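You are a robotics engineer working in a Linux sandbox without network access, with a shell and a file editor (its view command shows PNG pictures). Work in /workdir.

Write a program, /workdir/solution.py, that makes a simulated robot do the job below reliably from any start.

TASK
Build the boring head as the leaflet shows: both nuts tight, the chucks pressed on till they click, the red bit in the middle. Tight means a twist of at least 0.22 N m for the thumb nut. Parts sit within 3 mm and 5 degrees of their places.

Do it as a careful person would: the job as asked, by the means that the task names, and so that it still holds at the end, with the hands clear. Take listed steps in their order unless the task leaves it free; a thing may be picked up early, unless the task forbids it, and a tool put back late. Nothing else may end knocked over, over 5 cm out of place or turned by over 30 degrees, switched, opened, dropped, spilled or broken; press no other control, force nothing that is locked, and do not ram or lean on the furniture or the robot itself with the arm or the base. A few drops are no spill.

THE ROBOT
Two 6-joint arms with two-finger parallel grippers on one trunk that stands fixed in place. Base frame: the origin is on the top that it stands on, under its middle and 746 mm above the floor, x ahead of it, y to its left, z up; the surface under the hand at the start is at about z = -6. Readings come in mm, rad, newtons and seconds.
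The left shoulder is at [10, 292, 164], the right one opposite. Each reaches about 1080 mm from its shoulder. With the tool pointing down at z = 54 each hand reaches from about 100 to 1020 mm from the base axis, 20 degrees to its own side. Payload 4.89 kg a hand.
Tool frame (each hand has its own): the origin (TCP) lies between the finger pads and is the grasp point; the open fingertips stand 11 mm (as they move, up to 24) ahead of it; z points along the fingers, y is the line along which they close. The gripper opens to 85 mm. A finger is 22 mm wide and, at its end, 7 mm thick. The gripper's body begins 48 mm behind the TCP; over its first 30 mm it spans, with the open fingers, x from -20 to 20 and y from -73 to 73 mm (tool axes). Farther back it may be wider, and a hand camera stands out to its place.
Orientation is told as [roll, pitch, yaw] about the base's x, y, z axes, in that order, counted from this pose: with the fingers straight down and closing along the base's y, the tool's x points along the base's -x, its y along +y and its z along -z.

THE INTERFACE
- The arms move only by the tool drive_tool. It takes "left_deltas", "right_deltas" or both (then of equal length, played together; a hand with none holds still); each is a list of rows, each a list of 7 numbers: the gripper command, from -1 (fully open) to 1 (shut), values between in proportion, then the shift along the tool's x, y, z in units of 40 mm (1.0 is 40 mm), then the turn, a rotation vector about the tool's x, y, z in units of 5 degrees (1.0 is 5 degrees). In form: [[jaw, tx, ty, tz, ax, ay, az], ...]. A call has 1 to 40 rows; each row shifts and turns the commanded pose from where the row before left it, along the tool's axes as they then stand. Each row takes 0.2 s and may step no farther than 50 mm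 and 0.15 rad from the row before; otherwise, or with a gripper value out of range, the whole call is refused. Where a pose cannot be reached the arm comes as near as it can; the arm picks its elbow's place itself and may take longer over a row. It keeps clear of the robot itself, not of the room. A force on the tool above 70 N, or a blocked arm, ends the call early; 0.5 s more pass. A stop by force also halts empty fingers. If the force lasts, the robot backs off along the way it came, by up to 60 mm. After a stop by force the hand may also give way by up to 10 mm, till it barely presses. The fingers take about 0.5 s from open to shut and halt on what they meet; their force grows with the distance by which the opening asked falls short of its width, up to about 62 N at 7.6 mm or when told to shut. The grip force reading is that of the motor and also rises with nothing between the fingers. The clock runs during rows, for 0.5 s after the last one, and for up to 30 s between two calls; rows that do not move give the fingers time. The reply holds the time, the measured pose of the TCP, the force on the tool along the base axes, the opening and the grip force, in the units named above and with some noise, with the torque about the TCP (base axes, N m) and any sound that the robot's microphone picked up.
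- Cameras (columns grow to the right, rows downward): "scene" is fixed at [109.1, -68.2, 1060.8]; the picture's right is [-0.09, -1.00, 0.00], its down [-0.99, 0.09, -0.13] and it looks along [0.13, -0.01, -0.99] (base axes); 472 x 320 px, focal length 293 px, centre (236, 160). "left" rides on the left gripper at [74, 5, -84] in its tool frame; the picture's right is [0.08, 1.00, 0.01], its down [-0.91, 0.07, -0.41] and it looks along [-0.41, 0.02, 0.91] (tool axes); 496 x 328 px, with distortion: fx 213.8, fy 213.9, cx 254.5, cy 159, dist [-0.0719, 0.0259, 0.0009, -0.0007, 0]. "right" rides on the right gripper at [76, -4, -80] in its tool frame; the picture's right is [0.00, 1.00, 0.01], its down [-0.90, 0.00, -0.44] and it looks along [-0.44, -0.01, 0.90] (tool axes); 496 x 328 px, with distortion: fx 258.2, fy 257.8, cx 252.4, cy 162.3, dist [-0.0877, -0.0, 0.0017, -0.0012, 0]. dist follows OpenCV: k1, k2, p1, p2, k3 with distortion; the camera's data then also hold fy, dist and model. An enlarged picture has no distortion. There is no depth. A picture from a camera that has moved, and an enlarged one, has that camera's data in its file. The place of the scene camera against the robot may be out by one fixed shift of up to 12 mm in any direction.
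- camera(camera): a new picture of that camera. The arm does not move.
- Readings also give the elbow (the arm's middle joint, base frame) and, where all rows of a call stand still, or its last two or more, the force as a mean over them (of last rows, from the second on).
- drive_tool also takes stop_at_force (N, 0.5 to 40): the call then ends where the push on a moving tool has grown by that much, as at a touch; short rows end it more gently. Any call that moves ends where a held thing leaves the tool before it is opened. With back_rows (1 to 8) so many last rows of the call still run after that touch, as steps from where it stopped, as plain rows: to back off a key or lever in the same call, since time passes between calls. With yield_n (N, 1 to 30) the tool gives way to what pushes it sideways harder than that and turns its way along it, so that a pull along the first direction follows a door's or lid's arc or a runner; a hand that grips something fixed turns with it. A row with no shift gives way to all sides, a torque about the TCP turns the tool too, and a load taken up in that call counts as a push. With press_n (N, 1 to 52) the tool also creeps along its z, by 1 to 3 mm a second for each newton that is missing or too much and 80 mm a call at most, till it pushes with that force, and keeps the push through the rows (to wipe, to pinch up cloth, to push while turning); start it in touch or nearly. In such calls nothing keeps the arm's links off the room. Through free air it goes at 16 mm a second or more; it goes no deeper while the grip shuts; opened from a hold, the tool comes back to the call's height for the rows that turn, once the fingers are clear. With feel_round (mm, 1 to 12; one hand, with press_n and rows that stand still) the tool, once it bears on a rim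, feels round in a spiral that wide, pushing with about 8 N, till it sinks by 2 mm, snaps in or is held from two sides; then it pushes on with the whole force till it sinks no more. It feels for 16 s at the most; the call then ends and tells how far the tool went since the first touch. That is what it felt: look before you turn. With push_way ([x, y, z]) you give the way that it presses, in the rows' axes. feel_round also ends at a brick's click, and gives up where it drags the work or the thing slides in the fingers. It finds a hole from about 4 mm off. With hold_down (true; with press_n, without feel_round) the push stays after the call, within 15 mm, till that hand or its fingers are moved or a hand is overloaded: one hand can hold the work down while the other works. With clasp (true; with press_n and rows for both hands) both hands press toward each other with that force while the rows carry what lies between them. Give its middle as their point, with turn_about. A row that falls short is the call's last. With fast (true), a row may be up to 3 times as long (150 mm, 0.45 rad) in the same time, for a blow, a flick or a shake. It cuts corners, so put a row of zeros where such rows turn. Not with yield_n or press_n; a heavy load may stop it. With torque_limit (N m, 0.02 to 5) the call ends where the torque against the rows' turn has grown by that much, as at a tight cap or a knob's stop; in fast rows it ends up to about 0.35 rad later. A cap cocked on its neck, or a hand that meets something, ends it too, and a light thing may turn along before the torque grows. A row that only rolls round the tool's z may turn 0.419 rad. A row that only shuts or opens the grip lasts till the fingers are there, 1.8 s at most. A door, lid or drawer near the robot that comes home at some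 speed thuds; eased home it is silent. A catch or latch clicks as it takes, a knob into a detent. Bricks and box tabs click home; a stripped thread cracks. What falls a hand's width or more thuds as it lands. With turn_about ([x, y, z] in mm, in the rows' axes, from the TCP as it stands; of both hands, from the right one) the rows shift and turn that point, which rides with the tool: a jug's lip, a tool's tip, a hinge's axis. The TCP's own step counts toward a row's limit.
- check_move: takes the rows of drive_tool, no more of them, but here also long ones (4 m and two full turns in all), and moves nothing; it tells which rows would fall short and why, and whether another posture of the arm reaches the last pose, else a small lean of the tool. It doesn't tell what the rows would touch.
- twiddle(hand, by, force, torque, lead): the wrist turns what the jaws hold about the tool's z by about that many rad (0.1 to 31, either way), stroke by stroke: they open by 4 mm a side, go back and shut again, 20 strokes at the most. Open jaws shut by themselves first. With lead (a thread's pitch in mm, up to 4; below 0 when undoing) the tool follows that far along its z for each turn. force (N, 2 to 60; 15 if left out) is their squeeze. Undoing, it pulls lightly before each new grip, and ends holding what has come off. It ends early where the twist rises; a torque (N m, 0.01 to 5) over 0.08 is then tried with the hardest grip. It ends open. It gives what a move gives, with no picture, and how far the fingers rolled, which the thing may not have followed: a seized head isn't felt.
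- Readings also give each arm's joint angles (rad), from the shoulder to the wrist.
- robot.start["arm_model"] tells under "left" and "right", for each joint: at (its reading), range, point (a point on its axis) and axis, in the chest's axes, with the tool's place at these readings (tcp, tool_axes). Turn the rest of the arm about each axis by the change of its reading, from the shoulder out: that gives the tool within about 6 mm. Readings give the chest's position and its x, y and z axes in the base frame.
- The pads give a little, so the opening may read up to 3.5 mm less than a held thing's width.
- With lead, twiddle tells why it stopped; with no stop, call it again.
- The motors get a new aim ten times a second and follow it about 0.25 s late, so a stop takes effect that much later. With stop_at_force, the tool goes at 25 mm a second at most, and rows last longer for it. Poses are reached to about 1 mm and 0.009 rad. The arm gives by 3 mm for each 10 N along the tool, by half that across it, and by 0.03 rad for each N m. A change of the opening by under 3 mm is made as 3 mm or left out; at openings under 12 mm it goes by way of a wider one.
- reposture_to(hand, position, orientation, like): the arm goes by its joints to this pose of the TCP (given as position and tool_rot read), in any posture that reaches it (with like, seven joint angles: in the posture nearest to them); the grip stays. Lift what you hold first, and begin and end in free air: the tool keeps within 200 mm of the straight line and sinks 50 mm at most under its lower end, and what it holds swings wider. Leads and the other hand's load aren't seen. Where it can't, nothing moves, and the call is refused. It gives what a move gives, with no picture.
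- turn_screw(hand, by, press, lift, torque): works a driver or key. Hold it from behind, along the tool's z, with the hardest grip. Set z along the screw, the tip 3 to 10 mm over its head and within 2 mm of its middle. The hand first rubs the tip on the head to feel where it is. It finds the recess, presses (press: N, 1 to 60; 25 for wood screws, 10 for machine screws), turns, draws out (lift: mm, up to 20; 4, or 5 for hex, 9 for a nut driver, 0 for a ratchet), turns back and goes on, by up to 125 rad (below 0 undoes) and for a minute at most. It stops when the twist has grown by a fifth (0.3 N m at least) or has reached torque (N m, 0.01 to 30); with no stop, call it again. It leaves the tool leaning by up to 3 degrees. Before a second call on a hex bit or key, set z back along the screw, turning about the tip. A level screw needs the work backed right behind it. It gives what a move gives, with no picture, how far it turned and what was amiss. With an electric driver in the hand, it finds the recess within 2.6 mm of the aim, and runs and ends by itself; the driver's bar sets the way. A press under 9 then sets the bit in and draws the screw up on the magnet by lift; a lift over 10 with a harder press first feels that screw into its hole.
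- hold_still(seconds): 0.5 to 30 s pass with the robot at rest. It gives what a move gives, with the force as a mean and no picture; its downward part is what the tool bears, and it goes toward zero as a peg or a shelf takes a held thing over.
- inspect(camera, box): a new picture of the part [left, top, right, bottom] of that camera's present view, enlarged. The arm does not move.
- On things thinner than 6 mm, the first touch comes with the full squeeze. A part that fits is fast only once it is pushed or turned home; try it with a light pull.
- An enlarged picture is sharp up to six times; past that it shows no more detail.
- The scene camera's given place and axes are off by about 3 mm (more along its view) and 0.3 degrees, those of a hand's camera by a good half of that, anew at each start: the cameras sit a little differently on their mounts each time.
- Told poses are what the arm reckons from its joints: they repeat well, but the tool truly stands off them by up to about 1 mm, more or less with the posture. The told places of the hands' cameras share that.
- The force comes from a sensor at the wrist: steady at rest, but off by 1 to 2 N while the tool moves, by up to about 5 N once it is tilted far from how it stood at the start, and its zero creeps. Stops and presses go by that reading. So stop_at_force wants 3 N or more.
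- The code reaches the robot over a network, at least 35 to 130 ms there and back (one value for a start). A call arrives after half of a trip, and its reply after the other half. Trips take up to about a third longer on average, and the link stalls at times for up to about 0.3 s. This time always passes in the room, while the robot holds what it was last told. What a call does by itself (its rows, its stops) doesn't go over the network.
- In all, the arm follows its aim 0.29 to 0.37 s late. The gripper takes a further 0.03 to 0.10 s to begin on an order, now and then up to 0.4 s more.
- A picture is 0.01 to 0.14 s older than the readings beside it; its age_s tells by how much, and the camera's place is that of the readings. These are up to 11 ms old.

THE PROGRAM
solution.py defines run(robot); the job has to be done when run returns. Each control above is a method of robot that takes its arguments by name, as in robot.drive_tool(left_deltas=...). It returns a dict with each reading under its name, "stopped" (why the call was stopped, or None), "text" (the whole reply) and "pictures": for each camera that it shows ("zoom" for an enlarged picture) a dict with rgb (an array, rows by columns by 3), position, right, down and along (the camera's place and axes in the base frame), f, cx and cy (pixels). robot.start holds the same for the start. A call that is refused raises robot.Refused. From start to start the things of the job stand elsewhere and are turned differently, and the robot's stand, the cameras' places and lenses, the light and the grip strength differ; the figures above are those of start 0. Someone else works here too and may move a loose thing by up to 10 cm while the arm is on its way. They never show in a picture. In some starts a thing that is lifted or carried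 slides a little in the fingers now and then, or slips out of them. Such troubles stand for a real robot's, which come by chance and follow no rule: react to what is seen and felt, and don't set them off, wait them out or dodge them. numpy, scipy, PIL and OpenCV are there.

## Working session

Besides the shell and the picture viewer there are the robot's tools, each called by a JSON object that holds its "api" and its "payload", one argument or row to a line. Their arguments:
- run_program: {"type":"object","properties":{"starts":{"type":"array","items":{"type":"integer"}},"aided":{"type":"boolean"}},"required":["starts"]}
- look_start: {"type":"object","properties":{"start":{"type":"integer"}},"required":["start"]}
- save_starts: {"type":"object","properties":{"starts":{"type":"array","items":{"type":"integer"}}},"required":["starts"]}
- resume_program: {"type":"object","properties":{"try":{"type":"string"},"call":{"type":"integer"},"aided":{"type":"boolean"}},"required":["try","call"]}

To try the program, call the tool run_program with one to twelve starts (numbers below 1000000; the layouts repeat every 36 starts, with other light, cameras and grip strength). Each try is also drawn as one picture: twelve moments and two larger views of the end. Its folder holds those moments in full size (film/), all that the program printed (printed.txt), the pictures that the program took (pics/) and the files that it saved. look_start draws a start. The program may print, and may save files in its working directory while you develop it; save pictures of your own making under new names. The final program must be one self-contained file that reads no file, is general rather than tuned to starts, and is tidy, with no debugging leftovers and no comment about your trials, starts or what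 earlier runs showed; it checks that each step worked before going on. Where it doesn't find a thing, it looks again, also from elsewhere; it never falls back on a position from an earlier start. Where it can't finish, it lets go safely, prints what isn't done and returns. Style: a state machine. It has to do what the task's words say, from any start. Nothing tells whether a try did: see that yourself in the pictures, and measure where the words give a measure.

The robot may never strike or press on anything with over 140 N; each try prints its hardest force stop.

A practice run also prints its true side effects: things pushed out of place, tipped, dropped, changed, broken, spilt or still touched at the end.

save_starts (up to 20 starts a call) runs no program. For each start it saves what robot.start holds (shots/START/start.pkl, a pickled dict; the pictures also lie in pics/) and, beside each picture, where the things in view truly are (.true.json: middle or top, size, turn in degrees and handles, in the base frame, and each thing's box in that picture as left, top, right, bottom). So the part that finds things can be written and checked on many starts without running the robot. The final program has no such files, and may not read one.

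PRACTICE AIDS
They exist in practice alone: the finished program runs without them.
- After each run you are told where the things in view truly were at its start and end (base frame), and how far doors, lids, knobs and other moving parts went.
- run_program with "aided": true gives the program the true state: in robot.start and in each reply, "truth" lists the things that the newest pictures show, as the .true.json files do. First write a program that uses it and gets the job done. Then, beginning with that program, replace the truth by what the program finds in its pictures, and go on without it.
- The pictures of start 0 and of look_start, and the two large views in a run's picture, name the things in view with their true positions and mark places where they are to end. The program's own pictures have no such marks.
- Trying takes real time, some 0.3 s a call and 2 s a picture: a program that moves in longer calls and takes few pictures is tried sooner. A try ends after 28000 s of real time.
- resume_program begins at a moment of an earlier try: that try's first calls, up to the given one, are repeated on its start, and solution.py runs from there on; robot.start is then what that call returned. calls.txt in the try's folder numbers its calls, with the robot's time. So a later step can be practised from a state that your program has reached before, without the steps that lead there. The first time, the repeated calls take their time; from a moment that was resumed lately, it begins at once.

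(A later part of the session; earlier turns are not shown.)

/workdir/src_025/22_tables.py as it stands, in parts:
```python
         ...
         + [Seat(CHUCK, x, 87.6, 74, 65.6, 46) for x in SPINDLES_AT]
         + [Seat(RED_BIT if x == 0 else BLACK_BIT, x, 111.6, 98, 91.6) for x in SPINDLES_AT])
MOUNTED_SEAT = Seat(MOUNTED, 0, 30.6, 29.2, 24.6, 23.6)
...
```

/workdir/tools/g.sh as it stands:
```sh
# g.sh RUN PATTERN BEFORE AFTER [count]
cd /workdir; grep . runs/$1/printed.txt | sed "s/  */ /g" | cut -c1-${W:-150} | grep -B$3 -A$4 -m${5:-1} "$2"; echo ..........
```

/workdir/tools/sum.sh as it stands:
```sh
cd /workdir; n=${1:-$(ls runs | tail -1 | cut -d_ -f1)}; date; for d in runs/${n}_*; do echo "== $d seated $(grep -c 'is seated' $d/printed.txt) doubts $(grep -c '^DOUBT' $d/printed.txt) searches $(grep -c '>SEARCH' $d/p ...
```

View /workdir/runs/026_start29/film.png

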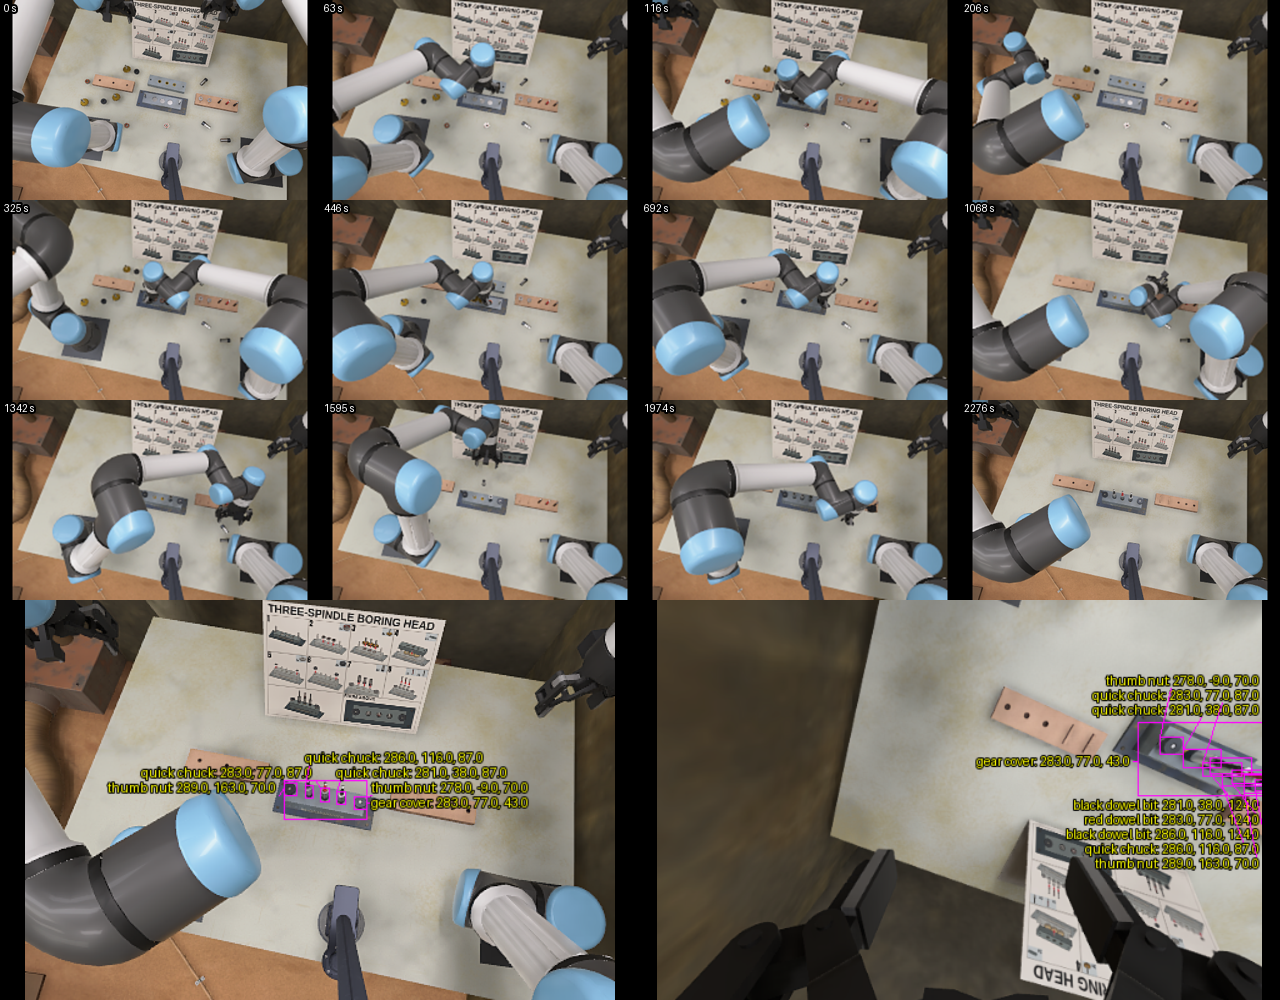

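```bash
cd /workdir && grep -h "foot-home .* bit" runs/025_*/printed.txt | awk '{print $NF}' | tr -d ']' | tr '\n' ' '; echo; grep -h "fit check .* bit" runs/025_*/printed.txt | sed 's/.*bit \([0-9.]*\).*moved/\1/' | tr '\n' ' '; echo; grep -h "fit check chuck" runs/025_*/printed.txt | sed 's/.*chuck \([0-9.]*\).*moved/\1/' | tr '\n' ' '; echo;  grep -h "foot-home chuck" runs/025_*/printed.txt | sed 's/.*chuck//' | tr '\n' ' '; grep -h "mount" runs/025_start29/printed.txt
```

```text
1.3 0.8 1.6 1.1 1.1 0.9 2.1  1.9  2.2  1.4 1.5 1.2 1.1 1.6 1.6 1.6 1.2 1.4 0.5 1.3 2.2 1.4 1.6 1.2 0.4 1.3 1.5 1.2 0.8 
0.59 [0.2 0.1 1.3] 0.60 [-0.1  0.   1.4] 0.59 [0.  0.1 0.9] 0.71 [0.1 0.3 1.6] 0.65 [-0.2  0.2  1.6] 0.66 [-0.2  0.3  1.2] 0.57 [ 0.4 -0.1  1.2] 0.57 [ 0.5 -0.4  1.8] 0.57 [0.5 0.2 1.6] 0.68 [0.5 0.2 0.6] 0.60 [0.3 0.2 2.4] 0.65 [ 0.1  0.2 -0.6] 0.67 [0.1 0.1 1.4] 0.65 [-0.   0.   0.8] 0.61 [ 0.   0.2 -1.3] 0.63 [ 0.2 -0.1  1. ] 0.62 [0.7 0.3 0.3] 0.62 [ 0.   0.3 -0.1] 0.62 [-0.  -0.   0.4] 0.62 [0.  0.  0.3] 0.60 [ 0.2 -0.   0.4] 0.59 [ 0.1 -0.   0.6] 0.68 [-0.2 -0.6  1.5] 0.65 [ 0.5 -0.4  1.3] 0.66 [0.2 0.  2. ] 0.68 [0.2 0.2 1.9] 0.66 [-0.   0.1  1.2] 0.65 [0.2 0.2 1.2] 0.64 [ 0.2 -0.   0.1] 0.65 [-0.  -0.3  1.2] 0.59 [ 0.3 -0.   1. ] 0.55 [ 0.5 -0.1  1.1] 0.61 [0.3 0.  1.5] 
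0.76 [-0.1  0.2 -0.7] 0.73 [ 0.2  0.2 -0.4] 0.74 [ 0.5 -0.2 -0.6] 0.77 [ 0.3 -0.4 -0.6] 0.77 [ 0.3 -0.2 -0.5] 0.72 [-0.4 -0.  -0.3] 0.70 [ 0.5 -0.4  0.1] 0.71 [ 0.3 -0.3 -0.7] 0.76 [ 0.4 -0.3 -0.7] 0.76 [-0.1 -0.3  0.1] 0.77 [ 0.4  0.  -0.7] 0.73 [-0.1  0.7  0.1] 0.73 [0.3 0.4 0.1] 0.76 [0.7 0.3 0.2] 0.77 [ 0.2 -0.2 -0.8] 0.73 [ 0.7 -0.  -0.4] 0.73 [ 0.4  0.4 -0.4] 0.73 [ 0.1 -0.  -1.3] 0.71 [ 0.2 -0.3 -1. ] 0.73 [ 0.1  0.  -1.2] 0.72 [ 0.2  0.4 -0.3] 0.74 [-0.1 -0.  -0.7] 0.75 [-0.2  0.3 -0.4] 0.75 [ 0.2 -0.3 -0.8] 0.79 [ 0.5 -0.   0.1] 0.76 [ 0.2  0.1 -1.2] 0.76 [ 0.2  0.2 -0.6] 0.72 [ 0.  -0.4 -0.7] 0.73 [ 0.3 -0.4  0.1] 0.74 [ 0.1  0.3 -0.1] 0.73 [-0.2 -0.5 -0.7] 0.74 [ 0.1 -0.6 -0.3] 0.74 [-0.1 -0.1 -0.6] 
 [ 0.4 -0.1  1.5]  [ 0.7 -0.3  1.4]  [ 0.5 -0.7  1.6]  [ 0.2 -0.5  0.6]  [0.5 0.  0.6]  [-0.1 -0.4  0.3]  [ 0.5 -0.2  1.4]  [ 0.2 -0.2  0.5]  [ 0.3 -0.5  1.6]  [-0.5 -0.5  0.4]  [ 0.1 -0.2  0.5]  [-0.4  0.4  0.2]  [0.1 0.2 0.3]  [0.5 0.1 0.4]  [ 0.4 -0.4  0.3]  [ 0.8 -0.1  1.4]  [0.2 0.5 1.3]  [-0.3  0.2  1. ]  [ 0.5 -0.6  0.3]  [0.2 0.  2.2]  [ 0.1 -0.1  1.3]  [ 0.6 -0.8  1.4]  [ 0.2 -0.2  1.5]  [ 0.1 -0.2  1.3]  [0.4 0.  0.3]  [-0.  -0.   0.2]  [-0.1 -0.1  0.5]  [-0.  -0.5  0.1]  [ 0.4 -0.6  0.2]  [ 0.1 -0.3  0.6]  [ 0.2 -0.4  1.4]  [ 0.3 -0.4  1.4]  [ 0.1 -0.2  1.1]    mount [ 0.6  1.3 -3.8  4.8  0.1 -2.6] offset [0. 0. 0.] s 0.9794 [282.6  77.5  -1.2]
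   mount [ 3.   1.1 -3.4 -3.1  1.8 -5.7] offset [-0.7  0.3 -1.1] s 0.9794 [282.6  77.5  -1.2]
```

```bash
cd /workdir && for d in runs/025_* runs/023_*; do grep -A4 ">INSERT . .* bit" $d/printed.txt; done | grep -cE "snap|click"; grep -h -A4 ">INSERT . .* bit" runs/025_start2[0-3]/printed.txt | grep -v "^--" | grep -v ">FASTEN\|>CHECK" | cut -c1-150 | head -48; grep -h "checked" runs/023_*/printed.txt | tail -3;  grep -h -A1 "bit at" runs/023_*/printed.txt | grep checked | tr '\n' ' '
```

```text
0
1617s #801 >INSERT r black bit
  #805 dr stop_7 p[317.1 -50.5 148.2] F[ 0 -1  1] o7.6 TOUCH 
  #806 dr press22 p[317.2 -50.2 148.2] F[ 0 -1 22] o7.6  
   foot-home black bit [0.2 0.2 1.3]
1655s #827 >INSERT r red bit
  #831 dr stop_7 p[316.5  -9.9 147.2] F[ 0 -1  1] o8.0 TOUCH 
   foot-home red bit [ 0.3 -0.4  0.8]
1692s #852 >INSERT r black bit
  #856 dr stop_7 p[315.7  30.1 148.3] F[ 0 -1  2] o7.6 TOUCH 
  #857 dr press22 p[315.8  30.2 148.3] F[-2  0 22] o7.6  
   foot-home black bit [ 0.  -0.1  1.6]
1632s #764 >INSERT r black bit
  #768 dr stop_7 p[282.   11.5 138.4] F[0 0 1] o7.2 TOUCH 
   foot-home black bit [0.6 0.2 1.1]
1666s #789 >INSERT r red bit
  #793 dr stop_7 p[282.8  48.8 138.5] F[0 0 1] o7.2 TOUCH 
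   foot-home red bit [0.1 0.2 1.1]
1701s #814 >INSERT r black bit
  #818 dr stop_7 p[283.4  84.9 138.9] F[0 0 1] o7.2 TOUCH 
   foot-home black bit [0.1 0.2 0.9]
1633s #752 >INSERT r black bit
  #756 dr stop_7 p[ 263.6 -107.5  148.8] F[2 0 1] o7.6 TOUCH 
  #757 dr press22 p[ 264.8 -107.1  148.9] F[ 2  0 21] o7.6  
   foot-home black bit [ 0.3 -0.   2.1]
1680s #778 >INSERT r red bit
  #782 dr stop_7 p[264.5 -63.1 150.5] F[0 1 1] o7.6 TOUCH 
  #783 dr press22 p[265.3 -62.5 150.5] F[-1  1 23] o7.6  
   foot-home red bit [ 0.8 -0.1  2. ]
1728s #804 >INSERT r black bit
  #808 dr stop_7 p[272.4 -25.3 149.5] F[1 0 0] o7.6 TOUCH 
  #809 dr press22 p[273.1 -24.5 149.3] F[ 0 -1 21] o7.6  
   foot-home black bit [1.1 0.5 1.9]
1412s #662 >INSERT r black bit
  #666 dr stop_7 p[291.2 -31.6 152.3] F[-1 -1  0] o8.1 TOUCH 
  #667 dr press22 p[291.3 -31.6 152.2] F[-2  0 22] o8.1  
   foot-home black bit [ 0.2 -0.1  2. ]
1450s #688 >INSERT r red bit
  #692 dr stop_7 p[293.2  11.1 151.1] F[ 0 -1  1] o8.1 TOUCH 
  #693 dr press22 p[292.7  11.2 150.9] F[ 0 -2 22] o8.1  
   foot-home red bit [0.2 0.5 2.2]
1493s #720 >INSERT r black bit
  #724 dr stop_7 p[293.9  51.  152.2] F[ 0 -1  1] o8.1 TOUCH 
  #725 dr press22 p[293.5  51.2 152. ] F[-2  1 23] o8.1  
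   foot-home black bit [-0.4  0.3  2. ]
   checked TRUE[ 0.8  0.4 -0.7] t0
   checked TRUE[ 1.1  0.5 -0. ] t0
   checked TRUE[ 1.   0.5 -0. ] t0
   checked TRUE[0.1 0.  0.4] t0    checked TRUE[0.5 0.8 0.4] t0    checked TRUE[-0.   0.6  0.4] t0    checked TRUE[1.3 0.  0.2] t0    checked TRUE[1.  0.6 0.2] t0    checked TRUE[0.8 1.3 0.2] t0    checked TRUE[0.4 0.  0.6] t0    checked TRUE[-0.3  0.4  0.6] t0    checked TRUE[ 0.1 -0.3  0.6] t0    checked TRUE[-0.2  0.1  0.4] t0    checked TRUE[0.2 0.8 0.4] t0    checked TRUE[-0.3  0.5  0.4] t0    checked TRUE[0.  0.5 0. ] t0    checked TRUE[0.1 0.5 0. ] t0    checked TRUE[-0.7  0.5  0. ] t0    checked TRUE[-0.6  0.   0.3] t0    checked TRUE[0.6 0.8 0.3] t0    checked TRUE[-0.3  0.5  0.3] t0    checked TRUE[-0.   0.1  0.8] t0    checked TRUE[ 0.2 -0.1  0.8] t0    checked TRUE[ 0.4 -0.4  0.8] t0    checked TRUE[ 0.1  0.3 -0.5] t0    checked TRUE[-0.1 -0.6 -0.5] t0    checked TRUE[-0.3 -0.5 -0.5] t0    checked TRUE[0.5 0.9 0.1] t0    checked TRUE[0.3 0.8 0.1] t0    checked TRUE[0.2 0.7 0.1] t0    checked TRUE[ 1.   0.8 -0.7] t0    checked TRUE[ 0.9  0.6 -0.7] t0    checked TRUE[ 0.8  0.4 -0.7] t0 
```

```bash
cd /workdir && sed -i 's/111.6, 98, 91.6)/111.6, 98, 92.2)/' src/22_tables.py && sh tools/build.sh && rm -rf src_027 && cp -r src src_027
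```

```text
1924 solution.py
```

{"api": "run_program", "payload": {
  "starts": [32,33,34,35,90,65,66,64,63,57,60,79]
}}

```text
start 32: the program ran to its end; ended at 1616 s after 788 calls; force stops 0; side effects: none; picture: runs/027_start32/film.png
truly, at the start (base frame, mm): ball bearing middle [232.0, 58.0, -3.0], turned 171.0 degrees; geared spindle middle [238.0, 332.0, 25.0], turned 173.0 degrees; ball bearing middle [449.0, 95.0, -3.0], turned 172.0 degrees; geared spindle middle [269.0, 181.0, 25.0], turned -159.0 degrees; geared spindle middle [175.0, -28.0, 25.0], turned -19.0 degrees; black dowel bit middle [286.0, -339.0, 33.0], turned -100.0 degrees; red dowel bit middle [272.0, -423.0, 33.0], turned -100.0 degrees; black dowel bit middle [279.0, -381.0, 33.0], turned -100.0 degrees; gear cover middle [460.0, -108.0, 7.0], turned 79.0 degrees; thick washer middle [301.0, -237.0, 22.0], turned -102.0 degrees; quick chuck middle [116.0, -161.0, 2.0], turned 26.0 degrees; quick chuck middle [372.0, -287.0, 2.0], turned 116.0 degrees; quick chuck middle [353.0, -119.0, 2.0], turned -67.0 degrees; thumb nut middle [381.0, -59.0, -1.0], turned 74.0 degrees; thumb nut middle [113.0, -10.0, -1.0], turned -65.0 degrees; head leaflet middle [652.0, -126.0, 124.0], turned -101.0 degrees
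truly, at the end (base frame, mm): ball bearing middle [286.0, -53.0, 23.0], turned 131.0 degrees; black dowel bit middle [279.0, -96.0, 127.0], turned -6.0 degrees; red dowel bit middle [286.0, -54.0, 127.0], turned -50.0 degrees; black dowel bit middle [293.0, -11.0, 127.0], turned -49.0 degrees; gear cover middle [285.0, -53.0, 39.0], turned 80.0 degrees; quick chuck middle [286.0, -54.0, 86.0], turned 147.0 degrees; quick chuck middle [293.0, -11.0, 86.0], turned -77.0 degrees; quick chuck middle [279.0, -96.0, 86.0], turned 50.0 degrees; thumb nut middle [269.0, -146.0, 68.0], turned -121.0 degrees; thumb nut middle [302.0, 39.0, 68.0], turned 136.0 degrees

start 33: the program ran to its end; ended at 1653 s after 826 calls; force stops 0; side effects: none; picture: runs/027_start33/film.png
truly, at the start (base frame, mm): ball bearing middle [425.0, -67.0, 3.0], turned 80.0 degrees; geared spindle middle [313.0, 542.0, 28.0], turned -27.0 degrees; ball bearing middle [173.0, 330.0, 3.0], turned 92.0 degrees; geared spindle middle [170.0, 161.0, 28.0], turned 75.0 degrees; ball bearing middle [171.0, -14.0, 3.0], turned 5.0 degrees; geared spindle middle [153.0, 243.0, 28.0], turned 50.0 degrees; gear cover middle [467.0, 116.0, 12.0], turned -101.0 degrees; quick chuck middle [176.0, 76.0, 7.0], turned 55.0 degrees; quick chuck middle [246.0, -59.0, 7.0], turned -174.0 degrees; quick chuck middle [466.0, 305.0, 7.0], turned 106.0 degrees; thumb nut middle [132.0, -58.0, 5.0], turned 2.0 degrees; head leaflet middle [648.0, 28.0, 121.0], turned -87.0 degrees
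truly, at the end (base frame, mm): ball bearing middle [274.0, 129.0, 27.0], turned 48.0 degrees; black dowel bit middle [274.0, 129.0, 122.0], turned -73.0 degrees; red dowel bit middle [275.0, 90.0, 122.0], turned -13.0 degrees; black dowel bit middle [276.0, 50.0, 122.0], turned -28.0 degrees; gear cover middle [275.0, 89.0, 41.0], turned -89.0 degrees; quick chuck middle [276.0, 50.0, 85.0], turned -81.0 degrees; quick chuck middle [275.0, 89.0, 85.0], turned -171.0 degrees; quick chuck middle [274.0, 129.0, 85.0], turned -104.0 degrees; thumb nut middle [276.0, 3.0, 68.0], turned -104.0 degrees; thumb nut middle [273.0, 176.0, 68.0], turned 170.0 degrees

start 34: the program ran to its end; ended at 1694 s after 812 calls; force stops 0; side effects: none; picture: runs/027_start34/film.png
truly, at the start (base frame, mm): ball bearing middle [96.0, 36.0, 2.0], turned -81.0 degrees; geared spindle middle [184.0, 83.0, 28.0], turned 103.0 degrees; ball bearing middle [452.0, 241.0, 2.0], turned -4.0 degrees; geared spindle middle [185.0, 302.0, 28.0], turned -32.0 degrees; ball bearing middle [366.0, -137.0, 2.0], turned -17.0 degrees; geared spindle middle [145.0, -161.0, 28.0], turned -104.0 degrees; black dowel bit middle [349.0, -381.0, 36.0], turned -91.0 degrees; red dowel bit middle [347.0, -464.0, 36.0], turned -91.0 degrees; black dowel bit middle [348.0, -422.0, 36.0], turned -91.0 degrees; gear cover middle [454.0, -7.0, 11.0], turned -76.0 degrees; thick washer middle [348.0, -285.0, 26.0], turned -89.0 degrees; quick chuck middle [243.0, -186.0, 6.0], turned -96.0 degrees; quick chuck middle [514.0, -238.0, 6.0], turned 168.0 degrees; quick chuck middle [300.0, 74.0, 6.0], turned -178.0 degrees; thumb nut middle [429.0, -193.0, 4.0], turned -144.0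 degrees; thumb nut middle [111.0, 183.0, 4.0], turned -89.0 degrees
truly, at the end (base frame, mm): ball bearing middle [306.0, -59.0, 27.0], turned -80.0 degrees; ball bearing middle [304.0, -141.0, 27.0], turned -64.0 degrees; black dowel bit middle [304.0, -141.0, 127.0], turned -77.0 degrees; red dowel bit middle [305.0, -99.0, 127.0], turned 14.0 degrees; black dowel bit middle [306.0, -58.0, 127.0], turned -17.0 degrees; gear cover middle [305.0, -100.0, 42.0], turned -92.0 degrees; thick washer middle [303.0, -190.0, 60.0], turned -61.0 degrees; quick chuck middle [305.0, -99.0, 88.0], turned 96.0 degrees; quick chuck middle [306.0, -58.0, 88.0], turned -66.0 degrees; quick chuck middle [304.0, -141.0, 88.0], turned 47.0 degrees; thumb nut middle [303.0, -191.0, 70.0], turned 145.0 degrees; thumb nut middle [307.0, -9.0, 70.0], turned -165.0 degrees

start 35: the program ran to its end; ended at 2494 s after 1105 calls; force stops 2, the hardest at 99 N; side effects: none; picture: runs/027_start35/film.png
truly, at the start (base frame, mm): ball bearing middle [208.0, -18.0, -3.0], turned -124.0 degrees; geared spindle middle [475.0, 220.0, 21.0], turned 92.0 degrees; geared spindle middle [72.0, -66.0, 21.0], turned -167.0 degrees; ball bearing middle [161.0, -157.0, -3.0], turned -27.0 degrees; geared spindle middle [203.0, 195.0, 21.0], turned 134.0 degrees; black dowel bit middle [295.0, -454.0, 29.0], turned -94.0 degrees; red dowel bit middle [292.0, -493.0, 29.0], turned -94.0 degrees; black dowel bit middle [290.0, -531.0, 29.0], turned -94.0 degrees; gear cover middle [394.0, -135.0, 6.0], turned 76.0 degrees; quick chuck middle [131.0, -230.0, 1.0], turned 37.0 degrees; quick chuck middle [232.0, -338.0, 1.0], turned 154.0 degrees; quick chuck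 middle [211.0, -408.0, 1.0], turned -111.0 degrees; thumb nut middle [373.0, 257.0, -1.0], turned 2.0 degrees; thumb nut middle [253.0, 115.0, -1.0], turned -149.0 degrees; head leaflet middle [598.0, -111.0, 126.0], turned -96.0 degrees
truly, at the end (base frame, mm): geared spindle middle [261.0, -210.0, 45.0], turned -12.0 degrees; black dowel bit middle [262.0, -210.0, 113.0], turned -83.0 degrees; red dowel bit middle [263.0, -172.0, 113.0], turned -67.0 degrees; black dowel bit middle [266.0, -134.0, 113.0], turned -66.0 degrees; gear cover middle [264.0, -172.0, 34.0], turned 86.0 degrees; quick chuck middle [261.0, -210.0, 77.0], turned 152.0 degrees; quick chuck middle [263.0, -172.0, 77.0], turned -10.0 degrees; quick chuck middle [266.0, -134.0, 77.0], turned -141.0 degrees; thumb nut middle [269.0, -88.0, 60.0], turned -154.0 degrees; thumb nut middle [258.0, -256.0, 60.0], turned 45.0 degrees

start 90: the program ran to its end; ended at 2089 s after 1035 calls; force stops 0; side effects: none; picture: runs/027_start90/film.png
truly, at the start (base frame, mm): ball bearing middle [462.0, 96.0, 0.0], turned -21.0 degrees; geared spindle middle [462.0, 96.0, 27.0], turned 114.0 degrees; ball bearing middle [220.0, 78.0, 0.0], turned 101.0 degrees; geared spindle middle [462.0, 7.0, 26.0], turned 40.0 degrees; ball bearing middle [471.0, 203.0, 0.0], turned 66.0 degrees; geared spindle middle [239.0, 182.0, 26.0], turned 154.0 degrees; red dowel bit middle [231.0, -358.0, 34.0], turned -104.0 degrees; gear cover middle [369.0, -53.0, 9.0], turned -108.0 degrees; thick washer middle [275.0, -184.0, 23.0], turned -104.0 degrees; thick washer middle [264.0, -228.0, 23.0], turned -104.0 degrees; quick chuck middle [443.0, -131.0, 4.0], turned -176.0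 degrees; quick chuck middle [459.0, -71.0, 4.0], turned 93.0 degrees; quick chuck middle [76.0, -146.0, 4.0], turned -120.0 degrees; thumb nut middle [185.0, 335.0, 2.0], turned -151.0 degrees; thumb nut middle [416.0, -208.0, 2.0], turned 107.0 degrees; head leaflet middle [613.0, -5.0, 118.0], turned -104.0 degrees
truly, at the end (base frame, mm): geared spindle middle [282.0, 46.0, 51.0], turned 134.0 degrees; geared spindle middle [261.0, -34.0, 51.0], turned 70.0 degrees; ball bearing middle [271.0, 6.0, 24.0], turned 5.0 degrees; black dowel bit middle [262.0, -34.0, 124.0], turned -89.0 degrees; red dowel bit middle [272.0, 6.0, 124.0], turned -147.0 degrees; black dowel bit middle [282.0, 46.0, 124.0], turned -103.0 degrees; gear cover middle [272.0, 6.0, 40.0], turned -104.0 degrees; thick washer middle [249.0, -82.0, 57.0], turned -115.0 degrees; quick chuck middle [282.0, 46.0, 85.0], turned 71.0 degrees; quick chuck middle [261.0, -34.0, 85.0], turned -73.0 degrees; quick chuck middle [272.0, 6.0, 85.0], turned 143.0 degrees; thumb nut middle [249.0, -82.0, 67.0], turned 111.0 degrees; thumb nut middle [294.0, 93.0, 67.0], turned 31.0 degrees

start 65: the program ran to its end; ended at 1757 s after 806 calls; force stops 0; side effects: none; picture: runs/027_start65/film.png
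truly, at the start (base frame, mm): ball bearing middle [165.0, 40.0, 5.0], turned -22.0 degrees; geared spindle middle [274.0, 313.0, 30.0], turned 78.0 degrees; ball bearing middle [344.0, 484.0, 5.0], turned 161.0 degrees; geared spindle middle [438.0, 289.0, 30.0], turned 65.0 degrees; ball bearing middle [139.0, 234.0, 5.0], turned -137.0 degrees; geared spindle middle [226.0, 466.0, 30.0], turned -41.0 degrees; gear cover middle [382.0, 66.0, 14.0], turned -96.0 degrees; quick chuck middle [423.0, -125.0, 9.0], turned 143.0 degrees; quick chuck middle [193.0, -152.0, 9.0], turned -119.0 degrees; quick chuck middle [132.0, -248.0, 9.0], turned 98.0 degrees; thumb nut middle [434.0, 236.0, 7.0], turned -96.0 degrees; thumb nut middle [246.0, 373.0, 7.0], turned -104.0 degrees; head leaflet middle [613.0, 66.0, 131.0], turned -90.0 degrees
truly, at the end (base frame, mm): geared spindle middle [283.0, 77.0, 55.0], turned 66.0 degrees; black dowel bit middle [281.0, 38.0, 124.0], turned -53.0 degrees; red dowel bit middle [283.0, 77.0, 124.0], turned -10.0 degrees; black dowel bit middle [286.0, 116.0, 124.0], turned 7.0 degrees; gear cover middle [282.0, 76.0, 44.0], turned -94.0 degrees; quick chuck middle [281.0, 38.0, 87.0], turned -43.0 degrees; quick chuck middle [283.0, 77.0, 87.0], turned 108.0 degrees; quick chuck middle [286.0, 116.0, 87.0], turned -27.0 degrees; thumb nut middle [278.0, -9.0, 70.0], turned 125.0 degrees; thumb nut middle [289.0, 163.0, 70.0], turned 160.0 degrees

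start 66: the program ran to its end; ended at 1757 s after 809 calls; force stops 0; side effects: none; picture: runs/027_start66/film.png
truly, at the start (base frame, mm): ball bearing middle [154.0, -133.0, 5.0], turned -118.0 degrees; geared spindle middle [447.0, 170.0, 16.0], turned -102.0 degrees; ball bearing middle [462.0, 140.0, 5.0], turned -173.0 degrees; geared spindle middle [156.0, 197.0, 32.0], turned 22.0 degrees; ball bearing middle [235.0, 307.0, 5.0], turned -53.0 degrees; geared spindle middle [468.0, 254.0, 16.0], turned -35.0 degrees; gear cover middle [403.0, -54.0, 15.0], turned -74.0 degrees; quick chuck middle [450.0, -212.0, 9.0], turned 67.0 degrees; quick chuck middle [442.0, -282.0, 9.0], turned 6.0 degrees; thumb nut middle [190.0, 39.0, 7.0], turned -161.0 degrees; thumb nut middle [12.0, -125.0, 7.0], turned 75.0 degrees; head leaflet middle [617.0, -56.0, 132.0], turned -88.0 degrees
truly, at the end (base frame, mm): geared spindle middle [273.0, -2.0, 59.0], turned -26.0 degrees; ball bearing middle [269.0, -46.0, 31.0], turned -178.0 degrees; geared spindle middle [269.0, -46.0, 59.0], turned 119.0 degrees; red dowel bit middle [273.0, -2.0, 135.0], turned -84.0 degrees; black dowel bit middle [276.0, 40.0, 135.0], turned -84.0 degrees; gear cover middle [272.0, -3.0, 47.0], turned -94.0 degrees; quick chuck middle [273.0, -2.0, 94.0], turned -66.0 degrees; quick chuck middle [269.0, -46.0, 94.0], turned -71.0 degrees; quick chuck middle [276.0, 40.0, 94.0], turned -42.0 degrees; thumb nut middle [266.0, -97.0, 76.0], turned 154.0 degrees; thumb nut middle [280.0, 92.0, 76.0], turned 67.0 degrees

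start 64: the program ran to its end; ended at 1572 s after 755 calls; force stops 0; side effects: none; picture: runs/027_start64/film.png
truly, at the start (base frame, mm): ball bearing middle [292.0, 178.0, 5.0], turned -22.0 degrees; geared spindle middle [470.0, 287.0, 14.0], turned -149.0 degrees; ball bearing middle [519.0, -120.0, 5.0], turned -65.0 degrees; geared spindle middle [488.0, 153.0, 29.0], turned -141.0 degrees; ball bearing middle [452.0, 341.0, 5.0], turned 172.0 degrees; geared spindle middle [94.0, 238.0, 29.0], turned -36.0 degrees; gear cover middle [399.0, -25.0, 13.0], turned -96.0 degrees; quick chuck middle [207.0, 159.0, 9.0], turned -66.0 degrees; quick chuck middle [204.0, -8.0, 9.0], turned -168.0 degrees; quick chuck middle [206.0, -148.0, 9.0], turned 19.0 degrees; thumb nut middle [94.0, 52.0, 7.0], turned -158.0 degrees; thumb nut middle [171.0, -106.0, 7.0], turned -49.0 degrees; head leaflet middle [662.0, -17.0, 123.0], turned -93.0 degrees
truly, at the end (base frame, mm): geared spindle middle [302.0, -63.0, 52.0], turned 141.0 degrees; ball bearing middle [307.0, -26.0, 28.0], turned -42.0 degrees; geared spindle middle [311.0, 12.0, 52.0], turned -153.0 degrees; ball bearing middle [302.0, -63.0, 28.0], turned 164.0 degrees; black dowel bit middle [311.0, 11.0, 119.0], turned 25.0 degrees; red dowel bit middle [307.0, -26.0, 119.0], turned -90.0 degrees; black dowel bit middle [302.0, -63.0, 119.0], turned -92.0 degrees; gear cover middle [306.0, -25.0, 42.0], turned -97.0 degrees; quick chuck middle [311.0, 12.0, 83.0], turned 78.0 degrees; quick chuck middle [302.0, -63.0, 83.0], turned -121.0 degrees; quick chuck middle [307.0, -26.0, 83.0], turned -106.0 degrees; thumb nut middle [317.0, 56.0, 67.0], turned -118.0 degrees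; thumb nut middle [296.0, -108.0, 67.0], turned -31.0 degrees

start 63: the program ran to its end; ended at 1634 s after 812 calls; force stops 0; side effects: none; picture: runs/027_start63/film.png
truly, at the start (base frame, mm): ball bearing middle [323.0, 51.0, -3.0], turned 147.0 degrees; geared spindle middle [283.0, 172.0, 24.0], turned 1.0 degrees; ball bearing middle [421.0, 476.0, -3.0], turned -92.0 degrees; geared spindle middle [158.0, 233.0, 33.0], turned -60.0 degrees; ball bearing middle [53.0, 221.0, -3.0], turned -131.0 degrees; geared spindle middle [45.0, 100.0, 24.0], turned 52.0 degrees; black dowel bit middle [305.0, -243.0, 32.0], turned -84.0 degrees; black dowel bit middle [300.0, -201.0, 32.0], turned -84.0 degrees; gear cover middle [380.0, 235.0, 6.0], turned 92.0 degrees; thick washer middle [284.0, -58.0, 21.0], turned -84.0 degrees; thick washer middle [289.0, -106.0, 21.0], turned -84.0 degrees; quick chuck middle [361.0, 21.0, 1.0], turned -164.0 degrees; quick chuck middle [308.0, 410.0, 1.0], turned -8.0 degrees; quick chuck middle [381.0, -220.0, 1.0], turned 37.0 degrees; thumb nut middle [197.0, -89.0, -1.0], turned 164.0 degrees; thumb nut middle [445.0, 35.0, -1.0], turned 116.0 degrees
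truly, at the end (base frame, mm): ball bearing middle [214.0, 114.0, 22.0], turned -107.0 degrees; black dowel bit middle [210.0, 157.0, 126.0], turned -62.0 degrees; red dowel bit middle [214.0, 115.0, 126.0], turned -64.0 degrees; black dowel bit middle [219.0, 72.0, 126.0], turned -79.0 degrees; gear cover middle [215.0, 115.0, 38.0], turned 96.0 degrees; thick washer middle [224.0, 21.0, 56.0], turned -107.0 degrees; quick chuck middle [214.0, 115.0, 85.0], turned 86.0 degrees; quick chuck middle [219.0, 72.0, 85.0], turned 12.0 degrees; quick chuck middle [210.0, 157.0, 85.0], turned -59.0 degrees; thumb nut middle [204.0, 207.0, 67.0], turned 84.0 degrees; thumb nut middle [225.0, 22.0, 67.0], turned 34.0 degrees

start 57: the program ran to its end; ended at 1518 s after 765 calls; force stops 0; side effects: none; picture: runs/027_start57/film.png
truly, at the start (base frame, mm): ball bearing middle [231.0, -138.0, -2.0], turned 127.0 degrees; geared spindle middle [460.0, 156.0, 22.0], turned -154.0 degrees; ball bearing middle [473.0, -65.0, -2.0], turned -143.0 degrees; geared spindle middle [180.0, 342.0, 22.0], turned -179.0 degrees; ball bearing middle [470.0, 7.0, -2.0], turned -66.0 degrees; geared spindle middle [175.0, 239.0, 22.0], turned 99.0 degrees; gear cover middle [395.0, 100.0, 7.0], turned 91.0 degrees; quick chuck middle [182.0, 84.0, 2.0], turned -113.0 degrees; quick chuck middle [479.0, 301.0, 2.0], turned -103.0 degrees; quick chuck middle [228.0, -32.0, 2.0], turned -93.0 degrees; thumb nut middle [267.0, 285.0, 0.0], turned -17.0 degrees; thumb nut middle [58.0, 110.0, 0.0], turned -1.0 degrees; head leaflet middle [640.0, -9.0, 131.0], turned -95.0 degrees
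truly, at the end (base frame, mm): geared spindle middle [283.0, 48.0, 45.0], turned 177.0 degrees; ball bearing middle [284.0, 85.0, 21.0], turned -114.0 degrees; ball bearing middle [282.0, 11.0, 21.0], turned -97.0 degrees; black dowel bit middle [284.0, 85.0, 110.0], turned -78.0 degrees; red dowel bit middle [283.0, 48.0, 110.0], turned -78.0 degrees; black dowel bit middle [282.0, 11.0, 110.0], turned -18.0 degrees; gear cover middle [283.0, 48.0, 34.0], turned 88.0 degrees; quick chuck middle [282.0, 11.0, 75.0], turned -163.0 degrees; quick chuck middle [284.0, 85.0, 75.0], turned 46.0 degrees; quick chuck middle [283.0, 48.0, 75.0], turned 111.0 degrees; thumb nut middle [281.0, -34.0, 59.0], turned 66.0 degrees; thumb nut middle [285.0, 129.0, 59.0], turned 95.0 degrees

start 60: the program ran to its end; ended at 1827 s after 876 calls; force stops 0; side effects: none; picture: runs/027_start60/film.png
truly, at the start (base frame, mm): ball bearing middle [127.0, -125.0, 1.0], turned 43.0 degrees; geared spindle middle [200.0, 70.0, 27.0], turned 119.0 degrees; ball bearing middle [450.0, -56.0, 1.0], turned -171.0 degrees; geared spindle middle [309.0, 105.0, 27.0], turned 174.0 degrees; ball bearing middle [202.0, -278.0, 1.0], turned 85.0 degrees; geared spindle middle [453.0, 67.0, 27.0], turned -15.0 degrees; gear cover middle [399.0, -177.0, 10.0], turned -112.0 degrees; quick chuck middle [128.0, -23.0, 5.0], turned 81.0 degrees; quick chuck middle [329.0, -403.0, 5.0], turned 80.0 degrees; quick chuck middle [287.0, -527.0, 5.0], turned -149.0 degrees; thumb nut middle [251.0, 136.0, 3.0], turned -108.0 degrees; thumb nut middle [104.0, 68.0, 3.0], turned -114.0 degrees; head leaflet middle [589.0, -193.0, 132.0], turned -103.0 degrees
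truly, at the end (base frame, mm): ball bearing middle [265.0, -95.0, 25.0], turned -154.0 degrees; geared spindle middle [247.0, -173.0, 52.0], turned -27.0 degrees; black dowel bit middle [247.0, -174.0, 122.0], turned -102.0 degrees; red dowel bit middle [256.0, -134.0, 122.0], turned 3.0 degrees; black dowel bit middle [265.0, -95.0, 122.0], turned -57.0 degrees; gear cover middle [256.0, -134.0, 40.0], turned -103.0 degrees; thick washer middle [236.0, -220.0, 57.0], turned -100.0 degrees; quick chuck middle [247.0, -173.0, 84.0], turned -61.0 degrees; quick chuck middle [256.0, -134.0, 84.0], turned 99.0 degrees; quick chuck middle [265.0, -95.0, 84.0], turned -135.0 degrees; thumb nut middle [236.0, -220.0, 67.0], turned 173.0 degrees; thumb nut middle [276.0, -49.0, 67.0], turned -101.0 degrees

start 79: the program ran to its end; ended at 1850 s after 866 calls; force stops 0; side effects: none; picture: runs/027_start79/film.png
truly, at the start (base frame, mm): ball bearing middle [337.0, 229.0, 2.0], turned 47.0 degrees; geared spindle middle [389.0, 185.0, 28.0], turned 3.0 degrees; ball bearing middle [106.0, -232.0, 2.0], turned -100.0 degrees; geared spindle middle [175.0, 158.0, 28.0], turned 133.0 degrees; ball bearing middle [92.0, 100.0, 2.0], turned 156.0 degrees; gear cover middle [418.0, -111.0, 11.0], turned -77.0 degrees; quick chuck middle [127.0, -123.0, 6.0], turned 107.0 degrees; quick chuck middle [475.0, -255.0, 6.0], turned 49.0 degrees; quick chuck middle [291.0, -172.0, 6.0], turned -179.0 degrees; thumb nut middle [365.0, 60.0, 4.0], turned -146.0 degrees; thumb nut middle [134.0, -14.0, 4.0], turned 173.0 degrees; head leaflet middle [615.0, 64.0, 132.0], turned -81.0 degrees
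truly, at the end (base frame, mm): geared spindle middle [274.0, -22.0, 54.0], turned -56.0 degrees; red dowel bit middle [274.0, -23.0, 128.0], turned -71.0 degrees; black dowel bit middle [267.0, 19.0, 128.0], turned 34.0 degrees; gear cover middle [275.0, -22.0, 42.0], turned -81.0 degrees; thick washer middle [260.0, 69.0, 60.0], turned -42.0 degrees; quick chuck middle [281.0, -64.0, 89.0], turned -28.0 degrees; quick chuck middle [268.0, 19.0, 89.0], turned -73.0 degrees; quick chuck middle [274.0, -22.0, 89.0], turned 137.0 degrees; thumb nut middle [289.0, -113.0, 71.0], turned 149.0 degrees; thumb nut middle [259.0, 69.0, 71.0], turned 120.0 degrees
```

```bash
cd /workdir && sh tools/sum.sh 027; for d in runs/027_*; do awk -v d=$d '/>LAY_DOWN/{if(l ~ />INSERT/) print d, l} /^[0-9]+s #/{l=$0}' $d/printed.txt; done
```

```text
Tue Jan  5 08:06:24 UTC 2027
== runs/027_start32 seated 17 doubts 1 searches 1 END sim 1616s real 2155s cpu 265s
1 PICK: the fingers met something over the washer
== runs/027_start33 seated 17 doubts 1 searches 7 END sim 1653s real 2265s cpu 294s
== runs/027_start34 seated 17 doubts 1 searches 2 END sim 1694s real 2233s cpu 243s
1 INSERT: the red bit has slipped from the fingers
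== runs/027_start35 seated 17 doubts 5 searches 37 END sim 2494s real 3059s cpu 657s
1   #226 dr press52 p[ 265.4 -134.5   49.2] F[1 1 2] o0.0 the force on the tool passed its limit at 99 N (the readings are from after the stop) 
1   #258 dr stop_4 p[ 266.  -134.2   61. ] F[1 1 1] o23.6 the force on the tool passed its limit at 70 N (the readings are from after the stop) 
1 INSERT: the spindle has slipped from the fingers
1 DOUBT:  spindle 0.53 [484.2 106.5   7.4] t113 y-117
1 PICK: the fingers shut to 0.0 mm, which is not the chuck's width
1 EXAMINE: there is no way to park the left arm
1 INSERT: the chuck has slipped from the fingers
== runs/027_start57 seated 17 doubts 0 searches 5 END sim 1518s real 2065s cpu 227s
== runs/027_start60 seated 17 doubts 1 searches 2 END sim 1826s real 2476s cpu 305s
1 INSERT: the spindle stands 9.5 mm over its seat
1 INSERT: the spindle stands 15.3 mm over its seat
1 PICK: the chuck has slipped from the fingers
1 LAY_DOWN: the chuck has slipped from the fingers
== runs/027_start63 seated 17 doubts 1 searches 1 END sim 1634s real 2161s cpu 268s
1 INSERT: the bearing has slipped from the fingers
1 APPROACH: the left hand has no way to take the bearing
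1 APPROACH: the right hand has no way to take the bearing
== runs/027_start64 seated 17 doubts 0 searches 2 END sim 1572s real 2144s cpu 251s
== runs/027_start65 seated 17 doubts 1 searches 1 END sim 1757s real 2537s cpu 345s
1 INSERT: the spindle stands 9.2 mm over its seat
1 INSERT: the washer has slipped from the fingers
== runs/027_start66 seated 17 doubts 0 searches 3 END sim 1757s real 2335s cpu 307s
== runs/027_start79 seated 17 doubts 2 searches 4 END sim 1850s real 2424s cpu 342s
1 PICK: the fingers shut to 0.0 mm, which is not the bearing's width
1 PICK: the chuck has slipped from the fingers
== runs/027_start90 seated 16 doubts 2 searches 33 END sim 2089s real 2638s cpu 338s
1 PICK: the fingers shut to 0.0 mm, which is not the bearing's width
1 PICK: the spindle in its bearing has slipped from the fingers
1   #716 dr stop_5 p[ 425.7 -134.3   53.2] F[-2  0  1] o32.8 the arm was blocked (forearm on something outside) ['the right forearm leant on something, 
1 PICK: the fingers met something over the chuck
1 PICK: the chuck has slipped from the fingers
1 INSERT: the red bit has slipped from the fingers
```

```bash
cd /workdir && W=330 sh tools/g.sh 027_start90 '#716' 16 14; W=220 sh tools/g.sh 027_start35 '#226' 12 50
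```

```text
 #699 dr press52 p[261.4 -33.7 132.1] F[-2 -1 52] o0.0 ['heard: snap']
 touch +0.12
1415s #701 >CHECK r chuck
 fit check chuck 0.79 [261.4 -34. 83.6] t0 y106 moved [ 0.4 0.2 -1. ]
The chuck at -41 mm is seated.
 checked 
1418s #704 >EXAMINE r chuck
 plans 52 2.9s 36.0 (18, 30, 90, 7) o33 False
 plans 55 2.8s 16.6 (18, 24, 46, -0.5) o33 False
 confirm chuck 0.72 [ 443.4 -131.8 4. ] t93 y4 moved [ 0.9 0.1 -0.3] 
1428s #710 >APPROACH r chuck
 plans 49 2.8s 16.4 (18, 24, 46, -0.5) o33 False
 confirm chuck 0.71 [ 443.3 -131.9 4. ] t93 y4 moved [-0.1 -0.1 0. ] 
 plans 49 2.8s 15.8 (18, 24, 46, -0.5) o33 False
 PLAN 16 (18, 24, 46, -0.5) o33 lean47 skew0
1442s #715 >PICK r chuck
 #716 dr stop_5 p[ 425.7 -134.3 53.2] F[-2 0 1] o32.8 the arm was blocked (forearm on something outside) ['the right forearm leant on something, up to 68 N', 'hardest press of base, trunk or arm so far: 66 N']
PICK: the fingers met something over the chuck
1446s #716 >RECOVER r chuck
 #717 dr p[ 425.7 -134.3 53.2] F[-2 0 1] o42.8 ['hardest press of base, trunk or arm so far: 66 N']
 #719 dr p[ 425.6 -134.3 133.4] F[-2 -1 2] o42.8 ['hardest press of base, trunk or arm so far: 66 N']
1449s #719 >EXAMINE r chuck
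 plans 46 2.9s 36.1 (18, 30, 90, 7) o33 False
 plans 49 2.7s 15.9 (18, 24, 46, -0.5) o33 False
 #721 dr p[ 409.5 -435.7 223.1] F[-1 -1 0] o85.2 ['hardest press of base, trunk or arm so far: 66 N']
 #722 dr p[ 393.9 -448.8 404. ] F[-1 -1 0] o85.2 ['hardest press of base, trunk or arm so far: 66 N']
 #724 dr p[ 440.7 -189.4 79.7] F[-1 0 -1] o85.2 ['hardest press of base, trunk or arm so far: 66 N']
 #727 dr p[ 445.8 -139.7 87.7] F[ 0 -1 0] o85.2 ['hardest press of base, trunk or arm so far: 66 N']
 confirm chuck 0.69 [ 443.2 -131.7 4. ] t93 y4 moved [-0.1 0.3 0. ] 
1478s #728 >APPROACH l chuck
 plans 46 3.2s 36.0 (18, 30, 90, 7) o33 False
..........
 plans 16 0.4s 1.5 (26, 5, 0, 0) o39 True
 confirm bearing 0.78 [ 152.2 -129.5 -2.8] t0 y-15 moved [0. 0. 0.] 
 plans 16 0.4s 1.5 (26, 5, 0, 0) o39 True
 PLAN 1 (26, 5, 0, 0) o39 lean0 skew0
358s #208 >PICK r bearing
 #209 dr stop_5 p[ 151.1 -130.1 20. ] F[0 1 0] o39.2 
366s #213 >INSERT r bearing
 #217 dr stop_7 p[ 265.2 -134.9 47.1] F[1 1 1] o24.0 TOUCH 
 #218 dr press22 p[ 265.4 -134.6 44.8] F[ 0 0 23] o24.0 
 foot-home bearing [0.3 0.4 1.9]
379s #220 >FASTEN r bearing
 #224 dr stop_4 p[ 265.3 -134.3 51.5] F[1 1 1] o0.0 TOUCH 
 #226 dr press52 p[ 265.4 -134.5 49.2] F[1 1 2] o0.0 the force on the tool passed its limit at 99 N (the readings are from after the stop) 
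 touch -0.04
390s #228 >CHECK r bearing
 fit check bearing 0.77 [ 266.7 -134.3 20.5] t0 y-19 moved [ 0.5 -0.2 0.4]
The bearing at +38 mm is seated.
 checked 
392s #231 >EXAMINE r spindle
 plans 9 0.4s 5.4 (10, 38, 15, 4) o24 True
 plans 9 0.4s 5.7 (10, 38, 15, 4) o24 True
 confirm spindle 0.75 [ 72.9 -66.7 22. ] t0 y2 moved [-0.2 -0.1 -0.4] 
403s #237 >APPROACH r spindle
 plans 10 0.4s 6.1 (10, 38, 15, 4) o24 True
 confirm spindle 0.75 [ 73. -66.7 22. ] t0 y2 moved [ 0. 0. -0.] 
 plans 10 0.4s 4.9 (10, 38, 15, 4) o24 True
 PLAN 5 (10, 38, 15, 4) o24 lean15 skew0
416s #242 >PICK r spindle
 #243 dr stop_5 p[ 73.3 -72.9 47. ] F[-1 1 1] o23.2 
424s #247 >INSERT r spindle
 #251 dr stop_7 p[ 261.6 -137.9 73.1] F[ 0 1 -2] o9.2 TOUCH 
 #252 dr press22 p[ 261.4 -138.2 72.9] F[-1 0 21] o9.2 
 foot-home spindle [0.8 0.6 2.9]
439s #254 >FASTEN r spindle
 #258 dr stop_4 p[ 266. -134.2 61. ] F[1 1 1] o23.6 the force on the tool passed its limit at 70 N (the readings are from after the stop) 
 #260 dr press52 p[ 266.1 -134.2 61.1] F[ 2 3 51] o9.6 
 touch +0.16
456s #262 >CHECK r spindle
 fit check spindle 0.73 [ 266.7 -134.2 45.2] t0 y-47 moved [ 0.5 -0.1 0.1]
The spindle at +38 mm is seated.
 checked 
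459s #265 >EXAMINE r spindle
 plans 16 0.3s 1.5 (10, 30, 0, 0) o24 True
 plans 16 0.3s 1.3 (10, 30, 0, 0) o24 True
 confirm spindle 0.75 [203.5 195.1 22. ] t0 y10 moved [0.2 0.6 0.2] 
476s #273 >APPROACH l spindle
 plans 16 0.4s 1.1 (10, 30, 0, 0) o24 True
 confirm spindle 0.76 [203.5 195.2 22. ] t0 y10 moved [-0. 0.1 0. ] 
 plans 16 0.4s 1.1 (10, 30, 0, 0) o24 True
 PLAN 1 (10, 30, 0, 0) o24 lean0 skew0
483s #278 >PICK l spindle
 #279 dr stop_5 p[204. 194.6 45.7] F[0 1 1] o23.2 
491s #283 >INSERT l spindle
 #287 dr stop_7 p[ 264. -172.1 76.8] F[ 0 0 -2] o9.6 TOUCH 
 #288 dr press22 p[ 264.5 -172.3 72.3] F[ 0 1 20] o9.6 
 foot-home spindle [ 0.1 -0.3 3.7]
507s #290 >FASTEN l spindle
 #294 dr stop_4 p[ 263.8 -172.6 64.3] F[0 0 1] o23.6 TOUCH 
 #296 dr press52 p[ 263.7 -172.9 61.6] F[-3 0 52] o9.6 
 touch +0.26
523s #298 >CHECK l spindle
 fit check spindle 0.73 [ 263.7 -172.4 45.9] t0 y28 moved [ 0. -0.1 0.8]
The spindle at +0 mm is seated.
..........
```

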